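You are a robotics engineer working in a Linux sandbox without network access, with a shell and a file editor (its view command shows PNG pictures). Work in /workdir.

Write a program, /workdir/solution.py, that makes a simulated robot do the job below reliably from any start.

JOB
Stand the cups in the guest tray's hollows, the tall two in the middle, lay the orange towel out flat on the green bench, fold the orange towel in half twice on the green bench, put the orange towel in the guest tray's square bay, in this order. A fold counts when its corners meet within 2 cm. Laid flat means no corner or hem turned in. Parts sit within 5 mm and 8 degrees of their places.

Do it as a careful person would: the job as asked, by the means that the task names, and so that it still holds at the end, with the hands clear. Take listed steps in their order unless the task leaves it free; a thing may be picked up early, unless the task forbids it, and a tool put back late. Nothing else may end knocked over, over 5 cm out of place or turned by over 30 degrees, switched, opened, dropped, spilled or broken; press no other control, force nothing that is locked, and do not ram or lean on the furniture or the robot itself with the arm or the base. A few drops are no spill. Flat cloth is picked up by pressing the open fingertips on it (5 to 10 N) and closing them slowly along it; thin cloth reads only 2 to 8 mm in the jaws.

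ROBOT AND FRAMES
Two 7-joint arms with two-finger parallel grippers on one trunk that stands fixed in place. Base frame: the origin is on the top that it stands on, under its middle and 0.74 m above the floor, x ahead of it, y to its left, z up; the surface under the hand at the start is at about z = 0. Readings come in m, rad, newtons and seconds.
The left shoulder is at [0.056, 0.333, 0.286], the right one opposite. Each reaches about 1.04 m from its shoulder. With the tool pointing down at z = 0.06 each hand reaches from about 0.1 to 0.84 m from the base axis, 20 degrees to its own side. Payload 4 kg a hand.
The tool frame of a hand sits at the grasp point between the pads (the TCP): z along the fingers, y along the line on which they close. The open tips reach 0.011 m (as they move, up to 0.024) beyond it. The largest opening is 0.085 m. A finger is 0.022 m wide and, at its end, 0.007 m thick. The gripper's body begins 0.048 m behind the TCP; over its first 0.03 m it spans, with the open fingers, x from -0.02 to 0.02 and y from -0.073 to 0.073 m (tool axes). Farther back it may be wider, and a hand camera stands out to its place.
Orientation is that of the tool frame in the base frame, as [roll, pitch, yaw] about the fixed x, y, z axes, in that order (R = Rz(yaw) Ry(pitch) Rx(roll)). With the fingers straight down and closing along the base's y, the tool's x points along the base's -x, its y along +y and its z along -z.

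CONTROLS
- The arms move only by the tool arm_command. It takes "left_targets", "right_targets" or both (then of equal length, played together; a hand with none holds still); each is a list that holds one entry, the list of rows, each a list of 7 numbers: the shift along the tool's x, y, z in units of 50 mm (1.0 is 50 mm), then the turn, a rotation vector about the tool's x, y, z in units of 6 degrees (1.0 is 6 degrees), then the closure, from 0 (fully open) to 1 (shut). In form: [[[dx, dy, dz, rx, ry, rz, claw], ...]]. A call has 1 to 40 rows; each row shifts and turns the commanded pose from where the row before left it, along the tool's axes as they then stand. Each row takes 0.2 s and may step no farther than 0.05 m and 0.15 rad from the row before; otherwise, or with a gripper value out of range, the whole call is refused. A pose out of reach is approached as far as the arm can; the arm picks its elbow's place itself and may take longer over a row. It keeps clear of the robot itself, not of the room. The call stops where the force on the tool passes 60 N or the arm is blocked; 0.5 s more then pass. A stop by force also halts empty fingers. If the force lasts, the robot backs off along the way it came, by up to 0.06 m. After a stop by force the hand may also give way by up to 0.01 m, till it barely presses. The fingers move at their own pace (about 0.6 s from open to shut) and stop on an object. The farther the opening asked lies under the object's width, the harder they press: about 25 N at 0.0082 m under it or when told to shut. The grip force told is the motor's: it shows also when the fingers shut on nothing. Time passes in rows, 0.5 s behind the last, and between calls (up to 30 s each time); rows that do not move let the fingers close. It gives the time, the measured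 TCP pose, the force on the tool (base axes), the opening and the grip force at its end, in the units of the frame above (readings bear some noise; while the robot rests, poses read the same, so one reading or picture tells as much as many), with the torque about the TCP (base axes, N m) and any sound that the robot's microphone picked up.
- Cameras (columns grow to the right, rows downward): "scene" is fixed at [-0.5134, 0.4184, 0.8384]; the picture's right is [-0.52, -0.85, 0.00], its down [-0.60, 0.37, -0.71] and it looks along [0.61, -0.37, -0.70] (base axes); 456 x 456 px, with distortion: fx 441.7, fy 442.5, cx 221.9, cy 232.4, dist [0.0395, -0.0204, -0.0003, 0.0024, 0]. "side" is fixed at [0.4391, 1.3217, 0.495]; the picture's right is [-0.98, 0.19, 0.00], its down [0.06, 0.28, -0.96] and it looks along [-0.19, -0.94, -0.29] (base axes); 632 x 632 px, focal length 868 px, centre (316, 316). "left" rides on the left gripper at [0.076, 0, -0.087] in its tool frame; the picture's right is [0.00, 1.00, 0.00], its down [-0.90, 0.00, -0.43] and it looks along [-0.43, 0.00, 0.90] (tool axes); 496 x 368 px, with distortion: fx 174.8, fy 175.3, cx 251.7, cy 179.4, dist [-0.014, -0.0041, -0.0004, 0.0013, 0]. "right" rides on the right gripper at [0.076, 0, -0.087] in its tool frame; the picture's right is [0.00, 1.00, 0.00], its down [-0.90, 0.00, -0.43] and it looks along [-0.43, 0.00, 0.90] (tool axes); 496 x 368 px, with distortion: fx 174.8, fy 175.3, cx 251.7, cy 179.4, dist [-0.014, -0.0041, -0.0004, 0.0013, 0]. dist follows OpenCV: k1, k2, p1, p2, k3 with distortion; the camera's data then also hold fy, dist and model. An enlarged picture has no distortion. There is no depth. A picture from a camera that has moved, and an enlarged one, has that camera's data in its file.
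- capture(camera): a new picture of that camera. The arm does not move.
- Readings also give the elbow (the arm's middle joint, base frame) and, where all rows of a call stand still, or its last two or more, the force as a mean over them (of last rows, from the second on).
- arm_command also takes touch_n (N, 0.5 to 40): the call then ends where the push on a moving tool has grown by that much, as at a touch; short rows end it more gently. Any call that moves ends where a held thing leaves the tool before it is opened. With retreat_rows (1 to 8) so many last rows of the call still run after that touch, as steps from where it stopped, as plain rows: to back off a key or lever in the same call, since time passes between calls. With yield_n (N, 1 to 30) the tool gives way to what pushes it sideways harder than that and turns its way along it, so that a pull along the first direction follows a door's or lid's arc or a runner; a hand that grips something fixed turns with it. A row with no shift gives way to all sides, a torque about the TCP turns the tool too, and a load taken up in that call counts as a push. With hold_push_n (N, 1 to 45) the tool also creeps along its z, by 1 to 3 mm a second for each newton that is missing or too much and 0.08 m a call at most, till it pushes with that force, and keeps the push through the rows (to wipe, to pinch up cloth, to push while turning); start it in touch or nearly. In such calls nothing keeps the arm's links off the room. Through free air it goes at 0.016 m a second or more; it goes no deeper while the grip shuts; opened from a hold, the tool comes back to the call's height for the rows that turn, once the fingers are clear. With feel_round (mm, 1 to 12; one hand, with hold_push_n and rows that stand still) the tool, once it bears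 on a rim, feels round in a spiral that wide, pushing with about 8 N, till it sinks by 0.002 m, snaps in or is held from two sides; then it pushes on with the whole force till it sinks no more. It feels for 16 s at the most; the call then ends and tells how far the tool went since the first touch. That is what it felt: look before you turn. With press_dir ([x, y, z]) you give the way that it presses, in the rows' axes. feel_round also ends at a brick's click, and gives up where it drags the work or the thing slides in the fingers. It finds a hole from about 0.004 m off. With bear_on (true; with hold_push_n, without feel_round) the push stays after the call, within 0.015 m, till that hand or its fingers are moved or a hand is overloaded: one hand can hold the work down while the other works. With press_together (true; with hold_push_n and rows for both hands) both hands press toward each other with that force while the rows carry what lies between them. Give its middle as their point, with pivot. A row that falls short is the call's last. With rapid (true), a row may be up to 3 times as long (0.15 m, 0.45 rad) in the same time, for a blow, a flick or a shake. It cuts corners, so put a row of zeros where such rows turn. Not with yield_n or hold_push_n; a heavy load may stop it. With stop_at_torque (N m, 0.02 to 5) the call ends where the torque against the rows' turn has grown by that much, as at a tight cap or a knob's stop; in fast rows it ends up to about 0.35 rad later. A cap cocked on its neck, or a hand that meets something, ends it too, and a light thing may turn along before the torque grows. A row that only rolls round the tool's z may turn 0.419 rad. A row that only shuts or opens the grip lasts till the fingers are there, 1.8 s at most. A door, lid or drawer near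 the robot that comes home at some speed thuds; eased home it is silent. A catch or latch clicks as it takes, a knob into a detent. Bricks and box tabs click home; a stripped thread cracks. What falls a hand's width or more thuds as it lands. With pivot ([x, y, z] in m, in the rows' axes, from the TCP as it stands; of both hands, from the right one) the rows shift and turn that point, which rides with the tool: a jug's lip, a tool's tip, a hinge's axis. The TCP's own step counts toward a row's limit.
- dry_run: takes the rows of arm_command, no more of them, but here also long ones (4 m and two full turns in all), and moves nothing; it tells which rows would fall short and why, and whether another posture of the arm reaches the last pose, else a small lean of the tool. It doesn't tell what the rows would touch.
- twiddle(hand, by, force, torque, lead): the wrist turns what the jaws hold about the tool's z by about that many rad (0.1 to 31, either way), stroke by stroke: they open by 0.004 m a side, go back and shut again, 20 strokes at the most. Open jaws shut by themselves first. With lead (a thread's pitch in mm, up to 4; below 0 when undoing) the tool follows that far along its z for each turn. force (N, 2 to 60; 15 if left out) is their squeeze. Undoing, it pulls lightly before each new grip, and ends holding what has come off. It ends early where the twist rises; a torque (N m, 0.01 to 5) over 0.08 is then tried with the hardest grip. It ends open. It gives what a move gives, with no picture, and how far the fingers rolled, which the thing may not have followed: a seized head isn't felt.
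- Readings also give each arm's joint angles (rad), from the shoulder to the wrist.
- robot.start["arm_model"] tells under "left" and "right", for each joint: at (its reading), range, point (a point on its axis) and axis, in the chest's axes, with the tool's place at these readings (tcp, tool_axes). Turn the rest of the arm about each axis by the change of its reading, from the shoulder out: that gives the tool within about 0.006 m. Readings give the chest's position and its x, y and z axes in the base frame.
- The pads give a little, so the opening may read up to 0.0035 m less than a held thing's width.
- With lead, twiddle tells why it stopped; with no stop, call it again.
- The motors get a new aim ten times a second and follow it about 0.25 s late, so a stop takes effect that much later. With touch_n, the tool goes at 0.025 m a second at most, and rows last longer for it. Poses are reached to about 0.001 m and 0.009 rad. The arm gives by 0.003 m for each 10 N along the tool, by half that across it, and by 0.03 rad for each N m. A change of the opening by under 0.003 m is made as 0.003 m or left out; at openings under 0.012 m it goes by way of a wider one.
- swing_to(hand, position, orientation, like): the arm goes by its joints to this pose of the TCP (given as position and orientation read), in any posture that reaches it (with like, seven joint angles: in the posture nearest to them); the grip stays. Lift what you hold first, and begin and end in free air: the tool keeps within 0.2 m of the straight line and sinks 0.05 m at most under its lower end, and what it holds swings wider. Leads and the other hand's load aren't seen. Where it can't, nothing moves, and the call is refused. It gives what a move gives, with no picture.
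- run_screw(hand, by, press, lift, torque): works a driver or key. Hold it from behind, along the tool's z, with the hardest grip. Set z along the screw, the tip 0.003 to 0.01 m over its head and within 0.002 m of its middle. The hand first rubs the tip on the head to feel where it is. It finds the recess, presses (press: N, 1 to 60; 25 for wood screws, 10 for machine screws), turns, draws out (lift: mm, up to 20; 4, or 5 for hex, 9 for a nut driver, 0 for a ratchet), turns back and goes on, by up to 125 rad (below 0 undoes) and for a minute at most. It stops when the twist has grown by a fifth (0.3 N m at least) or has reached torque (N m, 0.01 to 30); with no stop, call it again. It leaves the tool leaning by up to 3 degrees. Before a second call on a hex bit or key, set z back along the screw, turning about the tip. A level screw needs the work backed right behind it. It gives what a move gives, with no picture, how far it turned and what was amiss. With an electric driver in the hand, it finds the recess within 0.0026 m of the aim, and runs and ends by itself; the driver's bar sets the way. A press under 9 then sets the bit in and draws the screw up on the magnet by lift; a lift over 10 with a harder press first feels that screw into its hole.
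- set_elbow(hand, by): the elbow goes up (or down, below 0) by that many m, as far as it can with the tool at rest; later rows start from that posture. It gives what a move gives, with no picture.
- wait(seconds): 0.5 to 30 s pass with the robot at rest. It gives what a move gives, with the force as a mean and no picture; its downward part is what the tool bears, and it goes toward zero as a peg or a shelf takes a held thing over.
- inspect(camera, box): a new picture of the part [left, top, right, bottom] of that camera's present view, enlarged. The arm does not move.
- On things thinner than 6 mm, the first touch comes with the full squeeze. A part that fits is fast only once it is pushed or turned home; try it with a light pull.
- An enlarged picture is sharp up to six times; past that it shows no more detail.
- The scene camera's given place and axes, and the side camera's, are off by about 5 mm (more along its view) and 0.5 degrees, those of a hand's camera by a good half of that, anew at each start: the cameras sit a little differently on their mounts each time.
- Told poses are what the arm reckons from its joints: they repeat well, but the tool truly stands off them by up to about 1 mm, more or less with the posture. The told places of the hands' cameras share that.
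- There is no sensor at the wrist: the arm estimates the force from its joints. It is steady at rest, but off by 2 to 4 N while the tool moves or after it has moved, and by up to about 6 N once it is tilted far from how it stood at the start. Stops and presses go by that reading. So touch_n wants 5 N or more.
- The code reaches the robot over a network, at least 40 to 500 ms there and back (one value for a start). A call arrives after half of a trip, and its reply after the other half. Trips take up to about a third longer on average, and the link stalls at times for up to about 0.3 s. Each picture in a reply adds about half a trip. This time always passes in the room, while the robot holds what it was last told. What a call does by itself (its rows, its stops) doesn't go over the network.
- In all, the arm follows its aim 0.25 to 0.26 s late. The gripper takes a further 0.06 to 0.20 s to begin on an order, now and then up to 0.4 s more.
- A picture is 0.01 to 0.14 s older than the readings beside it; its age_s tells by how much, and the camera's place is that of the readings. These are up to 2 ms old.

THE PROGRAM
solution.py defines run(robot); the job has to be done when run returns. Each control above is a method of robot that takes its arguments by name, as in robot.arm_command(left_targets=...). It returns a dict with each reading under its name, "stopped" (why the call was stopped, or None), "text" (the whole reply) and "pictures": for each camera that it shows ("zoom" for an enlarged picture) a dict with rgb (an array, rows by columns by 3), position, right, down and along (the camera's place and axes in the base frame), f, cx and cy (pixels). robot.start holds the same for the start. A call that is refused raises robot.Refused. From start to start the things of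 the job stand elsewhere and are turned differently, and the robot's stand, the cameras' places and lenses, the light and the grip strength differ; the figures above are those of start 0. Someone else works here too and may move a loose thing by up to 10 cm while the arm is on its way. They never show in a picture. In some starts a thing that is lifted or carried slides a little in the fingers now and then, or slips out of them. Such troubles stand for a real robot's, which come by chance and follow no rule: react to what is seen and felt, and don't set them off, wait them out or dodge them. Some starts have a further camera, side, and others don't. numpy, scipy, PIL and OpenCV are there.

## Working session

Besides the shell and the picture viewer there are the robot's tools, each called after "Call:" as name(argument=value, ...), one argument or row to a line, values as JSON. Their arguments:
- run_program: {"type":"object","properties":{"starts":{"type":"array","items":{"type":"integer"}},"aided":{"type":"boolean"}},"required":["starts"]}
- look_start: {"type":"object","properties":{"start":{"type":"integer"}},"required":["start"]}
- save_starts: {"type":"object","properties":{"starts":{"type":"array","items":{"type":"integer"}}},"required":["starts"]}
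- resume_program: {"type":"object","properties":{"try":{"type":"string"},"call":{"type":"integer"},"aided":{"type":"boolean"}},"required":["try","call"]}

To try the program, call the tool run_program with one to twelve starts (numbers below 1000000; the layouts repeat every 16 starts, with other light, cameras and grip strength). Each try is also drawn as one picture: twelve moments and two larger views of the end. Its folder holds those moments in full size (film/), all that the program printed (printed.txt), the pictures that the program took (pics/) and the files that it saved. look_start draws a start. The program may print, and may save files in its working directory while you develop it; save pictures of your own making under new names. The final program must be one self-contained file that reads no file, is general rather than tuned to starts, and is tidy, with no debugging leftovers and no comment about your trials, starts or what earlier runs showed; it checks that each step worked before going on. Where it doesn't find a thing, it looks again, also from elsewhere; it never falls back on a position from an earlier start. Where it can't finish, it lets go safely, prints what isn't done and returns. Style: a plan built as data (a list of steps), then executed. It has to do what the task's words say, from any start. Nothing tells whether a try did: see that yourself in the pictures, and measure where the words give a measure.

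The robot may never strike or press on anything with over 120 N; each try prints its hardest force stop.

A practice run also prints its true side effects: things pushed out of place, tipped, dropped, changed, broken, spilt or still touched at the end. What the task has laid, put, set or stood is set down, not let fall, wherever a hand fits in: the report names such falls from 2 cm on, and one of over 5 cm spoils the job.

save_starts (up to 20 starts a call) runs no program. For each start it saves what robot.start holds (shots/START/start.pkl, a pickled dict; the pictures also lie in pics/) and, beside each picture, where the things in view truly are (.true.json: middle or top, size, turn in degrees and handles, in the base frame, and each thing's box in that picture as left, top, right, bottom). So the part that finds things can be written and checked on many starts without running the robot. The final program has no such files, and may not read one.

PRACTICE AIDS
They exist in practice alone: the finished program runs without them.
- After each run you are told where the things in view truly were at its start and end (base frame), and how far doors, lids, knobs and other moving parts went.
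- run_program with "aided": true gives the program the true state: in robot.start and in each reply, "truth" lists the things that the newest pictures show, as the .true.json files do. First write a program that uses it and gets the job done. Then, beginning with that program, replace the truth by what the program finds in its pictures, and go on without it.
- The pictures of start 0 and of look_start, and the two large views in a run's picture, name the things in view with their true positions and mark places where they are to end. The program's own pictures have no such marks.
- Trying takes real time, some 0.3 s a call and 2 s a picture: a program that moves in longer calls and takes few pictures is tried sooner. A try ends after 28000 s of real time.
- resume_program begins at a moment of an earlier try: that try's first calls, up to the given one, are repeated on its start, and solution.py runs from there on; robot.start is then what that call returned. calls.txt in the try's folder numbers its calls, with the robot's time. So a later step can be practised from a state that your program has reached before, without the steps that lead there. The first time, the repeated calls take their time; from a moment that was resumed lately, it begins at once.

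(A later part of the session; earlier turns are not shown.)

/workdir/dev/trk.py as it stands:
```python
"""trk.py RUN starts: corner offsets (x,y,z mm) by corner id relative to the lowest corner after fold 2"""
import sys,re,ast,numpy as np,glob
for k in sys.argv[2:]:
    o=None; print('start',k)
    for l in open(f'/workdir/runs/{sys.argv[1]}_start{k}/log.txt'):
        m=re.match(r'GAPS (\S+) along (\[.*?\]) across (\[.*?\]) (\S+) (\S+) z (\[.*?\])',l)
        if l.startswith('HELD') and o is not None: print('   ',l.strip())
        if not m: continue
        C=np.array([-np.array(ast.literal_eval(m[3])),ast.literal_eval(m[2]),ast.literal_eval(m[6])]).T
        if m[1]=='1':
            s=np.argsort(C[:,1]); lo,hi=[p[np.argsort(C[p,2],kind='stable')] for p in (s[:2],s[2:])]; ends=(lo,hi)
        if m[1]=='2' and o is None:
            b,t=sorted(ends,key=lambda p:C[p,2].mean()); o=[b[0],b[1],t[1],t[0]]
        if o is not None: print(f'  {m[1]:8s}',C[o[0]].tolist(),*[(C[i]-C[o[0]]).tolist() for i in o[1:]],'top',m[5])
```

Call:
run_program(
  starts=[0,1,3,4,5,6,7,8,9,10,11,14],
  aided=true,
)

```text
start 0: the program ran to its end; ended at 401 s after 122 calls; force stops 0; side effects: none; picture: runs/042_start0/film.png
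truly, at the start (base frame, m): low tasting cup middle [0.213, 0.237, 0.014], turned -147.0 degrees; tall aroma cup middle [0.025, 0.18, 0.025], turned -79.0 degrees; tall aroma cup middle [0.1, 0.132, 0.025], turned 3.0 degrees; low tasting cup middle [0.183, 0.085, 0.014], turned -44.0 degrees; orange towel middle [0.408, -0.195, 0.019], its own corners [[0.423, -0.109, 0.002], [0.378, -0.175, 0.001], [0.329, -0.248, 0.001], [0.531, -0.185, 0.01]], 24% lying open; green bench top [0.345, -0.195, 0.0], turned -90.0 degrees; guest tray's square bay top [0.452, 0.23, 0.006], turned -90.0 degrees; guest tray middle [0.42, 0.23, 0.009], turned -90.0 degrees; red tape gun middle [0.254, 0.552, 0.029], turned 5.0 degrees
truly, at the end (base frame, m): low tasting cup middle [0.213, 0.237, 0.014], turned -147.0 degrees; tall aroma cup middle [0.025, 0.18, 0.025], turned -79.0 degrees; tall aroma cup middle [0.1, 0.132, 0.025], turned 3.0 degrees; low tasting cup middle [0.183, 0.085, 0.014], turned -44.0 degrees; orange towel middle [0.44, 0.217, 0.014], its own corners [[0.514, 0.244, 0.031], [0.488, 0.254, 0.033], [0.52, 0.271, 0.007], [0.501, 0.278, 0.007]], 26% lying open; green bench top [0.345, -0.195, 0.0], turned -90.0 degrees; guest tray's square bay top [0.452, 0.23, 0.006], turned -90.0 degrees; guest tray middle [0.42, 0.23, 0.009], turned -90.0 degrees; folded teal t-shirt middle [0.33, -0.61, 0.031], turned -89.0 degrees; folded teal t-shirt middle [0.34, -0.606, 0.01], turned -91.0 degrees; teal t-shirt middle [0.629, -0.624, 0.032], its own corners (two of the hem, then the upper outer ends) [[0.611, -0.685, 0.007], [0.605, -0.625, 0.006], [0.609, -0.542, 0.006], [0.662, -0.693, 0.006]], the middle of its top edge [0.649, -0.57, 0.011], 22% lying open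; bamboo basket middle [0.62, -0.63, 0.03], turned -90.0 degrees; red tape gun middle [0.254, 0.552, 0.029], turned 5.0 degrees
truly, parts that move: brown carton right top flap turns from 90 (shut) to 0 (open) degrees: -0 at the start, -0 to -0 on the way, -0 at the end; brown carton back top flap turns from 90 (shut) to 0 (open) degrees: 0 at the start, 0 to 0 on the way, 0 at the end; brown carton right wall turns from 90 (shut) to 0 (open) degrees: 2 at the start, 2 to 2 on the way, 2 at the end; brown carton back wall turns from 90 (shut) to 0 (open) degrees: 178 at the start, 178 to 178 on the way, 178 at the end; brown carton back bottom flap turns from 90 (shut) to 0 (open) degrees: 0 at the start, 0 to 0 on the way, 0 at the end

start 1: the program ran to its end; ended at 429 s after 124 calls; force stops 0; side effects: none; picture: runs/042_start1/film.png
truly, at the start (base frame, m): low tasting cup middle [0.133, 0.248, 0.014], turned -149.0 degrees; tall aroma cup middle [0.181, -0.034, 0.025], turned 55.0 degrees; tall aroma cup middle [0.242, 0.065, 0.025], turned -85.0 degrees; low tasting cup middle [0.092, 0.129, 0.014], turned 173.0 degrees; orange towel middle [0.336, -0.192, 0.019], its own corners [[0.345, -0.106, 0.002], [0.309, -0.172, 0.001], [0.254, -0.239, 0.002], [0.456, -0.179, 0.016]], 23% lying open; green bench top [0.345, -0.195, 0.0], turned -90.0 degrees; guest tray's square bay top [0.452, 0.23, 0.006], turned -90.0 degrees; guest tray middle [0.42, 0.23, 0.009], turned -90.0 degrees; red tape gun middle [0.254, 0.552, 0.029], turned 5.0 degrees
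truly, at the end (base frame, m): low tasting cup middle [0.133, 0.248, 0.014], turned -149.0 degrees; tall aroma cup middle [0.181, -0.034, 0.025], turned 55.0 degrees; tall aroma cup middle [0.167, 0.021, 0.017], turned -150.0 degrees; low tasting cup middle [0.092, 0.129, 0.014], turned 173.0 degrees; orange towel middle [0.442, 0.228, 0.013], its own corners [[0.409, 0.316, 0.025], [0.369, 0.14, 0.012], [0.399, 0.327, 0.009], [0.393, 0.315, 0.007]], 33% lying open; green bench top [0.345, -0.195, 0.0], turned -90.0 degrees; guest tray's square bay top [0.453, 0.237, 0.006], turned -89.0 degrees; guest tray middle [0.421, 0.237, 0.009], turned -89.0 degrees; red tape gun middle [0.254, 0.552, 0.029], turned 5.0 degrees; folded teal t-shirt middle [0.33, -0.61, 0.031], turned -89.0 degrees; folded teal t-shirt middle [0.34, -0.606, 0.01], turned -91.0 degrees; teal t-shirt middle [0.629, -0.624, 0.032], its own corners (two of the hem, then the upper outer ends) [[0.611, -0.685, 0.007], [0.605, -0.625, 0.006], [0.609, -0.542, 0.006], [0.662, -0.693, 0.006]], the middle of its top edge [0.649, -0.57, 0.011], 22% lying open; bamboo basket middle [0.62, -0.63, 0.03], turned -90.0 degrees; brown carton right top flap middle [0.332, 0.77, 0.004], turned to -0.0 degrees (shut 90.0, open 0.0); brown carton right wall middle [0.245, 0.77, 0.004], turned to 2.0 degrees (shut 90.0, open 0.0); brown carton back top flap middle [0.336, 0.8, 0.011], turned to 0.0 degrees (shut 90.0, open 0.0)
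truly, parts that move: brown carton right top flap turns from 90 (shut) to 0 (open) degrees: -0 at the start, -0 to -0 on the way, -0 at the end; brown carton back top flap turns from 90 (shut) to 0 (open) degrees: 0 at the start, 0 to 0 on the way, 0 at the end; brown carton right wall turns from 90 (shut) to 0 (open) degrees: 2 at the start, 2 to 2 on the way, 2 at the end; brown carton back wall turns from 90 (shut) to 0 (open) degrees: 178 at the start, 178 to 178 on the way, 178 at the end

start 3: the program ran to its end; ended at 209 s after 69 calls; force stops 0; side effects: none; picture: runs/042_start3/film.png
truly, at the start (base frame, m): low tasting cup middle [0.157, 0.306, 0.014], turned 104.0 degrees; tall aroma cup middle [0.23, 0.166, 0.025], turned 24.0 degrees; tall aroma cup middle [0.235, 0.059, 0.025], turned -28.0 degrees; low tasting cup middle [0.072, 0.091, 0.014], turned -93.0 degrees; orange towel middle [0.428, -0.257, 0.017], its own corners [[0.43, -0.169, 0.003], [0.402, -0.239, 0.001], [0.343, -0.33, 0.004], [0.536, -0.221, 0.013]], 25% lying open; green bench top [0.345, -0.195, 0.0], turned -90.0 degrees; guest tray's square bay top [0.452, 0.23, 0.006], turned -90.0 degrees; guest tray middle [0.42, 0.23, 0.009], turned -90.0 degrees; red tape gun middle [0.253, 0.552, 0.029], turned 5.0 degrees; leaflet middle [0.603, 0.775, 0.133], turned -90.0 degrees
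truly, at the end (base frame, m): low tasting cup middle [0.157, 0.306, 0.014], turned 104.0 degrees; tall aroma cup middle [0.23, 0.166, 0.025], turned 24.0 degrees; tall aroma cup middle [0.235, 0.06, 0.025], turned -23.0 degrees; low tasting cup middle [0.072, 0.091, 0.014], turned -93.0 degrees; orange towel middle [0.463, 0.212, 0.015], its own corners [[0.525, 0.139, 0.007], [0.523, 0.28, 0.03], [0.52, 0.293, 0.007], [0.498, 0.241, 0.007]], 29% lying open; green bench top [0.345, -0.195, 0.0], turned -90.0 degrees; guest tray's square bay top [0.452, 0.23, 0.006], turned -90.0 degrees; guest tray middle [0.42, 0.23, 0.009], turned -90.0 degrees; folded teal t-shirt middle [0.33, -0.61, 0.031], turned -89.0 degrees; folded teal t-shirt middle [0.34, -0.606, 0.01], turned -91.0 degrees; teal t-shirt middle [0.629, -0.624, 0.032], its own corners (two of the hem, then the upper outer ends) [[0.611, -0.685, 0.007], [0.606, -0.625, 0.006], [0.609, -0.542, 0.006], [0.662, -0.693, 0.006]], the middle of its top edge [0.649, -0.57, 0.011], 22% lying open; bamboo basket middle [0.62, -0.63, 0.03], turned -90.0 degrees; red tape gun middle [0.253, 0.552, 0.029], turned 5.0 degrees; leaflet middle [0.603, 0.775, 0.133], turned -90.0 degrees

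start 4: the program ran to its end; ended at 182 s after 68 calls; force stops 0; side effects: none; picture: runs/042_start4/film.png
truly, at the start (base frame, m): low tasting cup middle [0.155, 0.342, 0.014], turned 88.0 degrees; tall aroma cup middle [0.181, 0.006, 0.025], turned 109.0 degrees; tall aroma cup middle [0.198, 0.269, 0.025], turned -162.0 degrees; low tasting cup middle [0.084, 0.056, 0.014], turned 172.0 degrees; orange towel middle [0.407, -0.25, 0.018], its own corners [[0.402, -0.143, 0.001], [0.374, -0.229, 0.001], [0.336, -0.345, 0.019], [0.503, -0.209, 0.019]], 24% lying open; green bench top [0.345, -0.195, 0.0], turned -90.0 degrees; guest tray's square bay top [0.452, 0.23, 0.006], turned -90.0 degrees; guest tray middle [0.42, 0.23, 0.009], turned -90.0 degrees; red tape gun middle [0.253, 0.552, 0.029], turned 5.0 degrees
truly, at the end (base frame, m): low tasting cup middle [0.155, 0.342, 0.014], turned 88.0 degrees; tall aroma cup middle [0.181, 0.006, 0.025], turned 109.0 degrees; tall aroma cup middle [0.198, 0.269, 0.025], turned -162.0 degrees; low tasting cup middle [0.084, 0.056, 0.014], turned 172.0 degrees; orange towel middle [0.46, 0.235, 0.012], its own corners [[0.518, 0.302, 0.007], [0.528, 0.281, 0.024], [0.527, 0.299, 0.019], [0.525, 0.299, 0.013]], 25% lying open; green bench top [0.345, -0.195, 0.0], turned -90.0 degrees; guest tray's square bay top [0.452, 0.23, 0.006], turned -90.0 degrees; guest tray middle [0.42, 0.23, 0.009], turned -90.0 degrees; folded teal t-shirt middle [0.33, -0.61, 0.031], turned -89.0 degrees; folded teal t-shirt middle [0.34, -0.606, 0.01], turned -91.0 degrees; teal t-shirt middle [0.629, -0.624, 0.032], its own corners (two of the hem, then the upper outer ends) [[0.611, -0.685,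 0.007], [0.606, -0.625, 0.006], [0.609, -0.542, 0.006], [0.662, -0.693, 0.006]], the middle of its top edge [0.649, -0.57, 0.011], 22% lying open; bamboo basket middle [0.62, -0.63, 0.03], turned -90.0 degrees; red tape gun middle [0.253, 0.552, 0.029], turned 5.0 degrees; leaflet middle [0.603, 0.775, 0.133], turned -90.0 degrees

start 5: the program ran to its end; ended at 329 s after 107 calls; force stops 0; side effects: none; picture: runs/042_start5/film.png
truly, at the start (base frame, m): low tasting cup middle [0.167, 0.231, 0.014], turned -67.0 degrees; tall aroma cup middle [0.241, 0.295, 0.025], turned -156.0 degrees; tall aroma cup middle [0.087, 0.063, 0.025], turned 104.0 degrees; low tasting cup middle [0.18, 0.015, 0.014], turned -177.0 degrees; orange towel middle [0.436, -0.2, 0.017], its own corners [[0.408, -0.12, 0.002], [0.406, -0.193, 0.001], [0.377, -0.263, 0.002], [0.547, -0.145, 0.017]], 24% lying open; green bench top [0.345, -0.195, 0.0], turned -90.0 degrees; guest tray's square bay top [0.452, 0.23, 0.006], turned -90.0 degrees; guest tray middle [0.42, 0.23, 0.009], turned -90.0 degrees; red tape gun middle [0.253, 0.552, 0.029], turned 5.0 degrees
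truly, at the end (base frame, m): low tasting cup middle [0.167, 0.231, 0.014], turned -67.0 degrees; tall aroma cup middle [0.241, 0.295, 0.025], turned -156.0 degrees; tall aroma cup middle [0.087, 0.063, 0.025], turned 104.0 degrees; low tasting cup middle [0.18, 0.015, 0.014], turned -177.0 degrees; orange towel middle [0.443, 0.228, 0.012], its own corners [[0.387, 0.289, 0.007], [0.382, 0.289, 0.008], [0.382, 0.302, 0.007], [0.376, 0.266, 0.037]], 25% lying open; green bench top [0.345, -0.195, 0.0], turned -90.0 degrees; guest tray's square bay top [0.452, 0.23, 0.006], turned -90.0 degrees; guest tray middle [0.42, 0.23, 0.009], turned -90.0 degrees; red tape gun middle [0.253, 0.552, 0.029], turned 5.0 degrees; folded teal t-shirt middle [0.33, -0.61, 0.031], turned -89.0 degrees; folded teal t-shirt middle [0.34, -0.606, 0.01], turned -91.0 degrees; teal t-shirt middle [0.629, -0.624, 0.032], its own corners (two of the hem, then the upper outer ends) [[0.611, -0.685, 0.007], [0.606, -0.625, 0.006], [0.609, -0.542, 0.006], [0.662, -0.693, 0.006]], the middle of its top edge [0.649, -0.57, 0.011], 22% lying open; bamboo basket middle [0.62, -0.63, 0.03], turned -90.0 degrees; brown carton right top flap middle [0.332, 0.77, 0.004], turned to -0.0 degrees (shut 90.0, open 0.0); brown carton right wall middle [0.245, 0.77, 0.004], turned to 2.0 degrees (shut 90.0, open 0.0)
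truly, parts that move: brown carton right top flap turns from 90 (shut) to 0 (open) degrees: -0 at the start, -0 to -0 on the way, -0 at the end; brown carton right wall turns from 90 (shut) to 0 (open) degrees: 2 at the start, 2 to 2 on the way, 2 at the end

start 6: the program ran to its end; ended at 346 s after 123 calls; force stops 0; side effects: none; picture: runs/042_start6/film.png
truly, at the start (base frame, m): low tasting cup middle [0.107, -0.014, 0.014], turned 161.0 degrees; tall aroma cup middle [0.186, 0.227, 0.025], turned 178.0 degrees; tall aroma cup middle [0.198, 0.129, 0.025], turned 159.0 degrees; low tasting cup middle [0.073, 0.232, 0.014], turned -43.0 degrees; orange towel middle [0.369, -0.172, 0.018], its own corners [[0.337, -0.09, 0.007], [0.342, -0.167, 0.001], [0.315, -0.268, 0.002], [0.453, -0.103, 0.011]], 24% lying open; green bench top [0.295, -0.195, 0.0], turned -90.0 degrees; guest tray's square bay top [0.402, 0.23, 0.006], turned -90.0 degrees; guest tray middle [0.37, 0.23, 0.009], turned -90.0 degrees
truly, at the end (base frame, m): low tasting cup middle [0.107, -0.014, 0.014], turned 161.0 degrees; tall aroma cup middle [0.186, 0.227, 0.025], turned 178.0 degrees; tall aroma cup middle [0.198, 0.129, 0.025], turned 159.0 degrees; low tasting cup middle [0.073, 0.232, 0.014], turned -43.0 degrees; orange towel middle [0.4, 0.226, 0.013], its own corners [[0.462, 0.277, 0.007], [0.46, 0.276, 0.029], [0.472, 0.292, 0.023], [0.47, 0.282, 0.007]], 26% lying open; green bench top [0.295, -0.195, 0.0], turned -90.0 degrees; guest tray's square bay top [0.402, 0.23, 0.006], turned -90.0 degrees; guest tray middle [0.37, 0.23, 0.009], turned -90.0 degrees; folded teal t-shirt middle [0.28, -0.61, 0.031], turned -89.0 degrees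; folded teal t-shirt middle [0.29, -0.606, 0.01], turned -91.0 degrees; teal t-shirt middle [0.579, -0.624, 0.032], its own corners (two of the hem, then the upper outer ends) [[0.561, -0.685, 0.007], [0.555, -0.625, 0.006], [0.559, -0.542, 0.006], [0.612, -0.693, 0.006]], the middle of its top edge [0.599, -0.57, 0.011], 22% lying open; bamboo basket middle [0.57, -0.63, 0.03], turned -90.0 degrees; red tape gun middle [0.204, 0.552, 0.029], turned 5.0 degrees; leaflet middle [0.554, 0.775, 0.133], turned -90.0 degrees

start 7: the program ran to its end; ended at 187 s after 67 calls; force stops 0; side effects: none; picture: runs/042_start7/film.png
truly, at the start (base frame, m): low tasting cup middle [0.118, 0.148, 0.014], turned 64.0 degrees; tall aroma cup middle [0.139, 0.065, 0.025], turned -74.0 degrees; tall aroma cup middle [0.193, 0.358, 0.025], turned 88.0 degrees; low tasting cup middle [0.233, 0.195, 0.014], turned 130.0 degrees; orange towel middle [0.408, -0.29, 0.015], its own corners [[0.433, -0.204, 0.003], [0.386, -0.268, 0.001], [0.307, -0.343, 0.002], [0.514, -0.266, 0.001]], 25% lying open; green bench top [0.345, -0.195, 0.0], turned -90.0 degrees; guest tray's square bay top [0.452, 0.23, 0.006], turned -90.0 degrees; guest tray middle [0.42, 0.23, 0.009], turned -90.0 degrees; red tape gun middle [0.253, 0.552, 0.029], turned 5.0 degrees
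truly, at the end (base frame, m): low tasting cup middle [0.118, 0.148, 0.014], turned 64.0 degrees; tall aroma cup middle [0.139, 0.065, 0.025], turned -74.0 degrees; tall aroma cup middle [0.193, 0.358, 0.025], turned 88.0 degrees; low tasting cup middle [0.233, 0.195, 0.014], turned 130.0 degrees; orange towel middle [0.46, 0.224, 0.012], its own corners [[0.516, 0.279, 0.007], [0.514, 0.278, 0.032], [0.504, 0.297, 0.024], [0.509, 0.293, 0.026]], 26% lying open; green bench top [0.345, -0.195, 0.0], turned -90.0 degrees; guest tray's square bay top [0.452, 0.23, 0.006], turned -90.0 degrees; guest tray middle [0.42, 0.23, 0.009], turned -90.0 degrees; folded teal t-shirt middle [0.33, -0.61, 0.031], turned -89.0 degrees; folded teal t-shirt middle [0.34, -0.606, 0.01], turned -91.0 degrees; teal t-shirt middle [0.629, -0.624, 0.032], its own corners (two of the hem, then the upper outer ends) [[0.611, -0.685, 0.007], [0.606, -0.625, 0.006], [0.609, -0.542, 0.006], [0.662, -0.693, 0.006]], the middle of its top edge [0.649, -0.57, 0.011], 22% lying open; bamboo basket middle [0.62, -0.63, 0.03], turned -90.0 degrees; red tape gun middle [0.253, 0.552, 0.029], turned 5.0 degrees; leaflet middle [0.603, 0.775, 0.133], turned -90.0 degrees

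start 8: the program ran to its end; ended at 297 s after 100 calls; force stops 0; side effects: none; picture: runs/042_start8/film.png
truly, at the start (base frame, m): low tasting cup middle [0.143, 0.087, 0.014], turned -16.0 degrees; tall aroma cup middle [0.12, 0.219, 0.025], turned -80.0 degrees; tall aroma cup middle [0.179, -0.005, 0.025], turned 155.0 degrees; low tasting cup middle [0.161, 0.307, 0.014], turned 129.0 degrees; orange towel middle [0.356, -0.185, 0.018], its own corners [[0.305, -0.062, 0.001], [0.328, -0.16, 0.001], [0.296, -0.224, 0.001], [0.478, -0.173, 0.006]], 25% lying open; green bench top [0.345, -0.195, 0.0], turned -90.0 degrees; guest tray's square bay top [0.452, 0.23, 0.006], turned -90.0 degrees; guest tray middle [0.42, 0.23, 0.009], turned -90.0 degrees; red tape gun middle [0.254, 0.552, 0.029], turned 5.0 degrees
truly, at the end (base frame, m): low tasting cup middle [0.143, 0.087, 0.014], turned -16.0 degrees; tall aroma cup middle [0.12, 0.219, 0.025], turned -80.0 degrees; tall aroma cup middle [0.179, -0.005, 0.025], turned 155.0 degrees; low tasting cup middle [0.161, 0.307, 0.014], turned 129.0 degrees; orange towel middle [0.461, 0.212, 0.015], its own corners [[0.416, 0.304, 0.011], [0.383, 0.272, 0.012], [0.389, 0.272, 0.017], [0.413, 0.121, 0.013]], 29% lying open; green bench top [0.345, -0.195, 0.0], turned -90.0 degrees; guest tray's square bay top [0.452, 0.23, 0.006], turned -90.0 degrees; guest tray middle [0.42, 0.23, 0.009], turned -90.0 degrees; red tape gun middle [0.254, 0.552, 0.029], turned 5.0 degrees; folded teal t-shirt middle [0.33, -0.61, 0.031], turned -89.0 degrees; folded teal t-shirt middle [0.34, -0.606, 0.01], turned -91.0 degrees; teal t-shirt middle [0.629, -0.624, 0.032], its own corners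 (two of the hem, then the upper outer ends) [[0.611, -0.685, 0.007], [0.605, -0.625, 0.006], [0.609, -0.542, 0.006], [0.662, -0.693, 0.006]], the middle of its top edge [0.649, -0.57, 0.011], 22% lying open; bamboo basket middle [0.62, -0.63, 0.03], turned -90.0 degrees; brown carton right top flap middle [0.332, 0.77, 0.004], turned to -0.0 degrees (shut 90.0, open 0.0)
truly, parts that move: brown carton right top flap turns from 90 (shut) to 0 (open) degrees: -0 at the start, -0 to -0 on the way, -0 at the end

start 9: the program ran to its end; ended at 270 s after 92 calls; force stops 0; side effects: none; picture: runs/042_start9/film.png
truly, at the start (base frame, m): low tasting cup middle [0.191, 0.261, 0.014], turned -74.0 degrees; tall aroma cup middle [0.0, 0.462, 0.025], turned 96.0 degrees; tall aroma cup middle [0.106, 0.231, 0.025], turned -10.0 degrees; low tasting cup middle [0.168, 0.39, 0.014], turned 50.0 degrees; orange towel middle [0.414, -0.021, 0.017], its own corners [[0.418, 0.065, 0.002], [0.388, -0.004, 0.001], [0.332, -0.101, 0.004], [0.522, 0.005, 0.018]], 23% lying open; green bench top [0.295, -0.045, 0.0], turned -90.0 degrees; guest tray's square bay top [0.402, 0.38, 0.006], turned -90.0 degrees; red tape gun middle [0.204, 0.702, 0.029], turned 5.0 degrees; guest tray middle [0.37, 0.38, 0.009], turned -90.0 degrees; leaflet middle [0.554, 0.925, 0.133], turned -90.0 degrees
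truly, at the end (base frame, m): low tasting cup middle [0.191, 0.261, 0.014], turned -74.0 degrees; tall aroma cup middle [0.0, 0.462, 0.025], turned 96.0 degrees; tall aroma cup middle [0.106, 0.231, 0.025], turned -10.0 degrees; low tasting cup middle [0.168, 0.39, 0.014], turned 50.0 degrees; orange towel middle [0.38, 0.383, 0.014], its own corners [[0.296, 0.454, 0.027], [0.315, 0.452, 0.025], [0.32, 0.264, 0.019], [0.314, 0.427, 0.007]], 35% lying open; green bench top [0.295, -0.045, 0.0], turned -90.0 degrees; guest tray's square bay top [0.404, 0.39, 0.006], turned -89.0 degrees; guest tray middle [0.372, 0.39, 0.009], turned -89.0 degrees; red tape gun middle [0.204, 0.702, 0.029], turned 5.0 degrees; folded teal t-shirt middle [0.28, -0.46, 0.031], turned -89.0 degrees; folded teal t-shirt middle [0.29, -0.456, 0.01], turned -91.0 degrees; teal t-shirt middle [0.579, -0.474, 0.032], its own corners (two of the hem, then the upper outer ends) [[0.561, -0.535, 0.007], [0.555, -0.475, 0.006], [0.559, -0.392, 0.006], [0.612, -0.543, 0.006]], the middle of its top edge [0.599, -0.42, 0.011], 22% lying open; bamboo basket middle [0.57, -0.48, 0.03], turned -90.0 degrees; brown carton right top flap middle [0.282, 0.92, 0.004], turned to -0.0 degrees (shut 90.0, open 0.0); brown carton right wall middle [0.195, 0.92, 0.004], turned to 2.0 degrees (shut 90.0, open 0.0)
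truly, parts that move: brown carton right top flap turns from 90 (shut) to 0 (open) degrees: -0 at the start, -0 to -0 on the way, -0 at the end; brown carton right wall turns from 90 (shut) to 0 (open) degrees: 2 at the start, 2 to 2 on the way, 2 at the end

start 10: the program ran to its end; ended at 219 s after 75 calls; force stops 0; side effects: none; picture: runs/042_start10/film.png
truly, at the start (base frame, m): low tasting cup middle [0.24, 0.305, 0.014], turned 94.0 degrees; tall aroma cup middle [0.233, 0.245, 0.025], turned -179.0 degrees; tall aroma cup middle [0.215, 0.121, 0.025], turned -152.0 degrees; low tasting cup middle [0.048, 0.151, 0.014], turned 37.0 degrees; orange towel middle [0.375, -0.149, 0.015], its own corners [[0.401, -0.065, 0.002], [0.353, -0.127, 0.001], [0.272, -0.215, 0.001], [0.48, -0.139, 0.002]], 24% lying open; green bench top [0.345, -0.195, 0.0], turned -90.0 degrees; guest tray's square bay top [0.452, 0.23, 0.006], turned -90.0 degrees; guest tray middle [0.42, 0.23, 0.009], turned -90.0 degrees
truly, at the end (base frame, m): low tasting cup middle [0.24, 0.305, 0.014], turned 94.0 degrees; tall aroma cup middle [0.233, 0.245, 0.025], turned -179.0 degrees; tall aroma cup middle [0.215, 0.121, 0.025], turned -152.0 degrees; low tasting cup middle [0.048, 0.151, 0.014], turned 37.0 degrees; orange towel middle [0.458, 0.224, 0.012], its own corners [[0.523, 0.276, 0.007], [0.511, 0.278, 0.038], [0.521, 0.295, 0.009], [0.524, 0.278, 0.009]], 26% lying open; green bench top [0.345, -0.195, 0.0], turned -90.0 degrees; guest tray's square bay top [0.452, 0.23, 0.006], turned -90.0 degrees; guest tray middle [0.42, 0.23, 0.009], turned -90.0 degrees; folded teal t-shirt middle [0.33, -0.61, 0.031], turned -89.0 degrees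; folded teal t-shirt middle [0.34, -0.606, 0.01], turned -91.0 degrees; teal t-shirt middle [0.629, -0.624, 0.032], its own corners (two of the hem, then the upper outer ends) [[0.611, -0.685, 0.007], [0.605, -0.625, 0.006], [0.609, -0.542, 0.006], [0.662, -0.693, 0.006]], the middle of its top edge [0.649, -0.57, 0.011], 22% lying open; bamboo basket middle [0.62, -0.63, 0.03], turned -90.0 degrees; red tape gun middle [0.254, 0.552, 0.029], turned 5.0 degrees; leaflet middle [0.604, 0.775, 0.133], turned -90.0 degrees

start 11: the program ran to its end; ended at 207 s after 68 calls; force stops 0; side effects: none; picture: runs/042_start11/film.png
truly, at the start (base frame, m): low tasting cup middle [0.223, 0.268, 0.014], turned 44.0 degrees; tall aroma cup middle [0.183, 0.14, 0.025], turned 34.0 degrees; tall aroma cup middle [0.124, 0.246, 0.025], turned -144.0 degrees; low tasting cup middle [0.176, 0.352, 0.014], turned 161.0 degrees; orange towel middle [0.395, -0.206, 0.016], its own corners [[0.389, -0.121, 0.002], [0.363, -0.194, 0.001], [0.32, -0.302, 0.004], [0.495, -0.159, 0.002]], 25% lying open; green bench top [0.345, -0.145, 0.0], turned -90.0 degrees; guest tray's square bay top [0.452, 0.28, 0.006], turned -90.0 degrees; guest tray middle [0.42, 0.28, 0.009], turned -90.0 degrees; red tape gun middle [0.254, 0.602, 0.029], turned 5.0 degrees
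truly, at the end (base frame, m): low tasting cup middle [0.223, 0.268, 0.014], turned 44.0 degrees; tall aroma cup middle [0.183, 0.14, 0.025], turned 34.0 degrees; tall aroma cup middle [0.124, 0.246, 0.025], turned -144.0 degrees; low tasting cup middle [0.176, 0.352, 0.014], turned 161.0 degrees; orange towel middle [0.464, 0.272, 0.014], its own corners [[0.504, 0.327, 0.007], [0.509, 0.341, 0.03], [0.505, 0.36, 0.009], [0.508, 0.346, 0.008]], 25% lying open; green bench top [0.345, -0.145, 0.0], turned -90.0 degrees; guest tray's square bay top [0.452, 0.28, 0.006], turned -90.0 degrees; guest tray middle [0.42, 0.28, 0.009], turned -90.0 degrees; folded teal t-shirt middle [0.33, -0.56, 0.031], turned -89.0 degrees; folded teal t-shirt middle [0.34, -0.556, 0.01], turned -91.0 degrees; red tape gun middle [0.254, 0.602, 0.029], turned 5.0 degrees; teal t-shirt middle [0.629, -0.574, 0.032], its own corners (two of the hem, then the upper outer ends) [[0.611, -0.635, 0.007], [0.605, -0.575, 0.006], [0.609, -0.492, 0.006], [0.662, -0.643, 0.006]], the middle of its top edge [0.649, -0.52, 0.011], 22% lying open; bamboo basket middle [0.62, -0.58, 0.03], turned -90.0 degrees; leaflet middle [0.604, 0.825, 0.133], turned -90.0 degrees

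start 14: the program ran to its end; ended at 218 s after 68 calls; force stops 0; side effects: none; picture: runs/042_start14/film.png
truly, at the start (base frame, m): low tasting cup middle [0.164, 0.329, 0.014], turned 55.0 degrees; tall aroma cup middle [0.222, 0.184, 0.025], turned 141.0 degrees; tall aroma cup middle [0.168, 0.004, 0.025], turned -2.0 degrees; low tasting cup middle [0.08, 0.18, 0.014], turned -170.0 degrees; orange towel middle [0.441, -0.165, 0.018], its own corners [[0.443, -0.073, 0.003], [0.412, -0.139, 0.001], [0.368, -0.224, 0.004], [0.56, -0.156, 0.016]], 24% lying open; green bench top [0.345, -0.195, 0.0], turned -90.0 degrees; guest tray's square bay top [0.452, 0.23, 0.006], turned -90.0 degrees; guest tray middle [0.42, 0.23, 0.009], turned -90.0 degrees; red tape gun middle [0.253, 0.552, 0.029], turned 5.0 degrees
truly, at the end (base frame, m): low tasting cup middle [0.164, 0.329, 0.014], turned 55.0 degrees; tall aroma cup middle [0.222, 0.184, 0.025], turned 141.0 degrees; tall aroma cup middle [0.168, 0.004, 0.025], turned -2.0 degrees; low tasting cup middle [0.08, 0.18, 0.014], turned -170.0 degrees; orange towel middle [0.46, 0.219, 0.012], its own corners [[0.493, 0.285, 0.007], [0.5, 0.276, 0.03], [0.525, 0.298, 0.009], [0.518, 0.292, 0.007]], 28% lying open; green bench top [0.345, -0.195, 0.0], turned -90.0 degrees; guest tray's square bay top [0.452, 0.23, 0.006], turned -90.0 degrees; guest tray middle [0.42, 0.23, 0.009], turned -90.0 degrees; folded teal t-shirt middle [0.33, -0.61, 0.031], turned -89.0 degrees; folded teal t-shirt middle [0.34, -0.606, 0.01], turned -91.0 degrees; teal t-shirt middle [0.629, -0.624, 0.032], its own corners (two of the hem, then the upper outer ends) [[0.611, -0.685, 0.007],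 [0.606, -0.625, 0.006], [0.609, -0.542, 0.006], [0.662, -0.693, 0.006]], the middle of its top edge [0.649, -0.57, 0.011], 22% lying open; red tape gun middle [0.253, 0.552, 0.029], turned 5.0 degrees; bamboo basket middle [0.62, -0.63, 0.03], turned -90.0 degrees; leaflet middle [0.603, 0.775, 0.133], turned -90.0 degrees
```

```bash
cd /workdir && python3 dev/rs.py 7 300 042 && python3 dev/trk.py 042 0 1 3 4 5 6 7 8 9 10 11 14
```

```text
042_start0 H3.9/0.0 H2.3/2.3 H2.3/2.3 H2.3/2.7 H6.6/2.3 H2.3/3.5 H2.3/2.3 H2.3/2.3 1=32(z17) VAR 0.042 H3.1 pinched=27(z31) up=28(z96) laid=51(z43) open=57(z39) 2=45(z35) [-14,11,2 -31,-16,21 -39,10,21] VAR 0.0 0 H11.7 pinched=51(z33) lifted=53(z62) laid=46(z42) open=47(z40) bay=45(z38) [-7,19,0 -34,13,24 -24,-13,26] BAY [-7, -10] [-12, -13] -12
042_start1 H8.5/3.0 H5.9/4.4 H3.3/3.3 H2.2/2.2 H0.0/2.2 H2.2/2.2 H2.2/2.2 H2.2/2.2 1=21(z16) VAR 0.036 H10.4 pinched=40(z42) up=128(z100) laid=163(z40) open=159(z55) 2=170(z38) [187,17,0 169,20,1 178,30,17] VAR 0.0 1 H5.9 pinched=163(z40) lifted=159(z72) laid=151(z44) open=177(z43) bay=177(z43) [12,6,2 -175,-24,5 1,16,18] BAY [-5, -3] [-10, -2] 10
042_start3 H9.6/2.0 H2.4/2.4 H2.0/2.0 1=7(z14) VAR 0.036 H3.2 pinched=25(z27) up=29(z101) laid=61(z60) open=52(z46) 2=25(z25) [-7,1,4 6,-5,7 -11,-5,22] VAR 0.018 0 H3.6 pinched=54(z43) lifted=89(z80) laid=107(z51) open=107(z43) bay=106(z30) [154,-5,0 102,-27,0 141,-2,23] BAY [7, -10] [11, -18] -8
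042_start4 H3.2/10.0 H2.4/2.4 H1.9/2.4 1=14(z14) VAR 0.042 H3.6 pinched=23(z42) up=25(z97) laid=55(z54) open=39(z46) 2=27(z26) [-5,0,6 -4,0,7 -22,2,16] VAR 0.0 1 H6.0 pinched=51(z50) lifted=81(z85) laid=61(z58) open=29(z45) bay=29(z44) [-3,7,6 -3,9,12 -21,10,17] BAY [4, 2] [8, 5] -3
042_start5 H3.2/0.0 H3.2/2.1 H2.3/2.3 H2.3/2.3 H2.3/2.3 H2.7/2.3 H2.3/2.3 1=5(z17) VAR 0.036 H3.6 pinched=22(z28) up=23(z99) laid=58(z58) open=54(z42) 2=27(z26) [-5,-3,3 -4,0,19 -14,4,23] TROUBLE the camera does not get to the towel's corner VAR 0.0 2 H6.1 pinched=51(z35) lifted=56(z72) laid=60(z47) open=47(z37) bay=47(z37) [13,-5,0 0,-5,1 -23,-11,30] BAY [-5, -4] [-9, -2] 2
042_start6 H4.4/2.4 H2.4/2.4 H2.4/2.4 H2.4/2.4 H2.4/2.4 H2.4/2.4 H2.4/2.4 H2.4/2.0 1=14(z17) VAR 0.042 H2.7 pinched=25(z41) up=25(z105) laid=45(z71) open=48(z59) 2=26(z45) [-4,6,1 7,0,12 -15,-9,19] VAR 0.018 0 H5.3 pinched=53(z59) lifted=57(z88) laid=44(z56) open=39(z46) bay=25(z33) [5,8,0 15,10,16 -1,-2,22] BAY [-5, 0] [-2, -4] -4
042_start7 H4.0/2.0 H2.4/2.4 H2.0/2.4 1=7(z15) VAR 0.036 H3.2 pinched=17(z37) up=16(z102) laid=44(z65) open=28(z35) 2=21(z23) [-6,0,2 1,-9,4 -15,-2,15] VAR 0.018 1 H4.8 pinched=35(z41) lifted=37(z77) laid=38(z45) open=31(z35) bay=28(z32) [18,-12,17 14,-7,19 -1,-2,25] BAY [10, -13] [8, -6] 10
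042_start8 H2.3/2.3 H2.3/2.3 H2.3/2.3 H2.3/2.3 H2.7/2.3 H2.0/2.3 1=30(z20) VAR 0.042 H2.7 pinched=29(z32) up=29(z101) laid=58(z27) open=79(z40) 2=49(z23) [-21,-25,0 -37,-30,10 -35,-20,22] TROUBLE the camera does not get to the towel's corner VAR 0.0 2 H3.9 pinched=53(z42) lifted=106(z73) laid=145(z49) open=153(z37) bay=153(z37) [-32,-33,1 -183,-3,2 -32,-27,6] BAY [11, -16] [9, -18] 11
042_start9 H2.6/1.7 H2.3/2.0 H2.3/2.3 H2.3/2.3 H2.3/2.3 1=10(z16) VAR 0.036 H8.9 pinched=10(z29) up=119(z93) laid=179(z33) open=180(z55) 2=185(z29) [-180,-43,0 2,-10,2 -2,12,14] VAR 0.0 0 H2.3 pinched=186(z32) lifted=167(z68) laid=163(z38) open=163(z39) bay=164(z36) [-163,6,12 25,1,18 27,-18,20] BAY [-16, 12] [-22, 3] 18
042_start10 H3.5/0.0 H3.5/2.5 H2.5/2.5 H2.5/2.5 1=6(z15) VAR 0.042 H3.2 pinched=27(z31) up=27(z96) laid=66(z49) open=51(z50) 2=28(z31) [-4,-1,3 5,-3,18 -7,-13,24] VAR 0.018 1 H3.5 pinched=55(z38) lifted=54(z83) laid=54(z52) open=46(z45) bay=35(z38) [19,-2,2 2,1,2 2,-12,31] BAY [3, -1] [6, -6] -4
042_start11 H3.6/2.3 H2.3/2.9 H2.3/2.3 1=10(z15) VAR 0.036 H3.2 pinched=20(z37) up=19(z99) laid=37(z63) open=61(z56) 2=24(z24) [-8,6,3 3,-3,9 -16,-6,17] VAR 0.018 2 H3.6 pinched=31(z44) lifted=32(z80) laid=32(z55) open=33(z32) bay=33(z32) [19,4,1 33,1,2 14,5,23] BAY [12, -8] [12, -8] 15
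042_start14 H2.7/2.1 H2.7/2.4 H2.4/2.4 1=33(z15) VAR 0.042 H8.7 pinched=35(z21) up=30(z91) laid=58(z50) open=59(z56) 2=47(z43) [-5,30,0 -3,28,5 -29,-3,24] VAR 0.018 2 H3.6 pinched=41(z50) lifted=46(z73) laid=45(z57) open=39(z46) bay=39(z46) [7,25,0 13,32,2 -9,7,23] BAY [6, -11] [8, -11] 9
start 0
  2        [488, 51, 3] [-11, 14, -2] [-1, -25, 19] [-27, -17, 19] top 0.035
    HELD [0.0117]
  pinched  [490, 40, 15] [-33, 6, 1] [-2, -34, 8] [-29, -31, 1] top 0.033
  lifted   [518, 154, 40] [-24, 7, -5] [-3, -40, 8] [-32, -26, 17] top 0.062
  laid     [519, 273, 12] [-22, 5, -5] [-6, -29, 22] [-32, -10, 25] top 0.042
  open     [519, 272, 12] [-22, 5, -5] [-6, -31, 20] [-31, -24, 22] top 0.04
  bay      [520, 271, 7] [-19, 7, 0] [-6, -27, 24] [-32, -17, 26] top 0.038
start 1
  2        [381, 60, 1] [3, -18, 1] [13, -9, 17] [-17, -187, 0] top 0.038
    HELD [0.0059]
  pinched  [400, 46, 8] [-7, -14, 6] [5, -25, 32] [-36, -178, -7] top 0.04
  lifted   [411, 168, 45] [-7, -14, 4] [-1, -32, 27] [-45, -167, -44] top 0.072
  laid     [412, 318, 13] [-7, -15, 5] [6, -43, 29] [-44, -182, -4] top 0.044
  open     [399, 327, 9] [-6, -12, -2] [11, -12, 17] [-30, -187, 3] top 0.043
  bay      [399, 327, 9] [-6, -12, -2] [10, -11, 16] [-30, -187, 3] top 0.043
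start 3
  2        [481, 58, 1] [1, -7, 4] [-5, 6, 7] [-5, -11, 22] top 0.025
    HELD [0.0036]
  pinched  [470, 48, 17] [-5, -7, 0] [8, -12, 16] [-4, -47, 26] top 0.043
  lifted   [539, 107, 1] [-42, 43, 18] [-25, 57, 62] [-31, 26, 79] top 0.08
  laid     [525, 139, 7] [-28, 103, 0] [-13, 156, 20] [-14, 134, 44] top 0.051
  open     [525, 139, 7] [-28, 103, 0] [-15, 156, 8] [-3, 139, 24] top 0.043
  bay      [525, 139, 7] [-27, 102, 0] [-5, 154, 0] [-2, 141, 23] top 0.03
start 4
  2        [482, 60, 1] [0, -5, 6] [0, -4, 7] [2, -22, 16] top 0.026
    HELD [0.006]
  pinched  [452, 52, 2] [9, -1, 14] [19, -15, 45] [27, -26, 35] top 0.05
  lifted   [491, 172, 30] [12, -1, 21] [15, -58, 55] [25, -61, 41] top 0.085
  laid     [496, 297, 9] [8, -1, 10] [16, -33, 49] [24, -39, 36] top 0.058
  open     [518, 302, 7] [6, -3, 7] [9, -3, 12] [10, -21, 17] top 0.045
  bay      [518, 302, 7] [7, -3, 6] [9, -3, 12] [10, -21, 17] top 0.044
start 5
  2        [375, 55, 1] [-3, -5, 3] [0, -4, 19] [4, -14, 23] top 0.026
    HELD [0.0061]
  pinched  [398, 39, 1] [-11, -2, 2] [-12, 9, 11] [-18, -34, 34] top 0.035
  lifted   [400, 159, 27] [-8, 4, 7] [-4, 16, 19] [-22, -34, 38] top 0.072
  laid     [398, 281, 7] [-7, 2, 1] [-1, 17, 15] [-18, -36, 38] top 0.047
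  open     [387, 289, 7] [-5, 0, 1] [-5, 13, 0] [-11, -23, 30] top 0.037
  bay      [387, 289, 7] [-5, 0, 1] [-5, 13, 0] [-11, -23, 30] top 0.037
start 6
  2        [464, 52, 1] [6, -4, 1] [-9, -15, 19] [0, 7, 12] top 0.045
    HELD [0.0053]
  pinched  [453, 30, 6] [-3, 10, -5] [2, -15, 27] [15, -19, 36] top 0.059
  lifted   [452, 153, 32] [-3, 7, -3] [3, -12, 36] [16, -12, 47] top 0.088
  laid     [454, 272, 7] [1, 10, 0] [1, 2, 32] [14, 6, 41] top 0.056
  open     [457, 270, 9] [0, 8, -2] [1, -4, 35] [12, 14, 32] top 0.046
  bay      [462, 277, 7] [8, 5, 0] [-2, -1, 22] [10, 15, 16] top 0.033
start 7
  2        [480, 63, 1] [0, -6, 2] [-9, 1, 4] [-2, -15, 15] top 0.023
    HELD [0.0048]
  pinched  [471, 26, 12] [-10, 6, 12] [-10, -9, 29] [-4, -27, 21] top 0.041
  lifted   [510, 151, 48] [-9, 2, 14] [-10, -14, 29] [-4, -31, 19] top 0.077
  laid     [510, 273, 14] [-9, 2, 16] [-9, -13, 31] [-4, -31, 21] top 0.045
  open     [514, 280, 7] [-7, 8, 23] [-13, 9, 27] [-2, -12, 28] top 0.035
  bay      [516, 279, 7] [-7, 14, 19] [-12, 18, 17] [-2, -1, 25] top 0.032
start 8
  2        [364, 49, 1] [25, 21, 0] [-5, -16, 10] [5, -14, 22] top 0.023
    HELD [0.0039]
  pinched  [373, 47, 1] [40, -4, 21] [-9, -23, 22] [-2, -21, 25] top 0.042
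  lifted   [369, 89, 1] [58, 69, 55] [18, 37, 51] [24, 37, 58] top 0.073
  laid     [413, 121, 13] [15, 166, 19] [-27, 141, 17] [-20, 143, 20] top 0.049
  open     [413, 121, 13] [3, 183, -2] [-30, 151, -1] [-24, 151, 4] top 0.037
  bay      [413, 121, 13] [3, 183, -2] [-30, 151, -1] [-24, 151, 4] top 0.037
start 9
  2        [359, 130, 1] [-10, 2, 2] [12, -2, 14] [-43, -180, 0] top 0.029
    HELD [0.0023]
  pinched  [382, 131, 1] [-16, 4, 4] [1, -5, 15] [-70, -176, 0] top 0.032
  lifted   [312, 267, 23] [-12, 22, -2] [-1, 6, 27] [11, -165, -22] top 0.068
  laid     [313, 419, 7] [-21, 28, 13] [0, 25, 23] [3, -163, 12] top 0.038
  open     [313, 419, 7] [-18, 28, 19] [1, 25, 18] [3, -163, 12] top 0.039
  bay      [314, 427, 7] [-18, 27, 20] [1, 25, 18] [6, -163, 12] top 0.036
start 10
  2        [483, 54, 1] [-1, -4, 3] [-3, 5, 18] [-13, -7, 24] top 0.031
    HELD [0.0035]
  pinched  [465, 45, 14] [3, -15, 8] [-11, -4, 13] [-22, -46, 20] top 0.038
  lifted   [514, 153, 49] [-3, 1, 2] [-16, 4, 15] [-33, -41, 13] top 0.083
  laid     [514, 276, 19] [-4, 1, 1] [-19, 5, 12] [-33, -41, 12] top 0.052
  open     [521, 277, 7] [1, 1, 2] [0, 15, 11] [-21, -14, 38] top 0.045
  bay      [523, 276, 7] [1, 2, 2] [-2, 19, 2] [-12, 2, 31] top 0.038
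start 11
  2        [482, 110, 1] [6, -8, 3] [-3, 3, 9] [-6, -16, 17] top 0.024
    HELD [0.0036]
  pinched  [467, 71, 14] [3, 6, 9] [0, 14, 24] [-7, -4, 30] top 0.044
  lifted   [500, 191, 50] [3, 5, 10] [2, 10, 26] [-7, -7, 30] top 0.08
  laid     [500, 316, 25] [2, 5, 10] [1, 10, 26] [-7, -7, 30] top 0.055
  open     [504, 327, 7] [4, 19, 1] [1, 33, 3] [5, 14, 24] top 0.032
  bay      [504, 327, 7] [4, 19, 1] [1, 33, 2] [5, 14, 23] top 0.032
start 14
  2        [470, 58, 1] [30, -5, 0] [28, -3, 5] [-3, -29, 24] top 0.043
    HELD [0.0036]
  pinched  [462, 30, 1] [14, 20, 10] [22, 16, 30] [0, -14, 27] top 0.05
  lifted   [494, 159, 32] [20, 7, 15] [28, -2, 36] [0, -26, 33] top 0.073
  laid     [493, 282, 7] [20, 8, 12] [26, 4, 37] [1, -24, 33] top 0.057
  open     [493, 285, 7] [25, 7, 0] [32, 13, 2] [7, -9, 23] top 0.046
  bay      [493, 285, 7] [25, 7, 0] [32, 13, 2] [7, -9, 23] top 0.046
```

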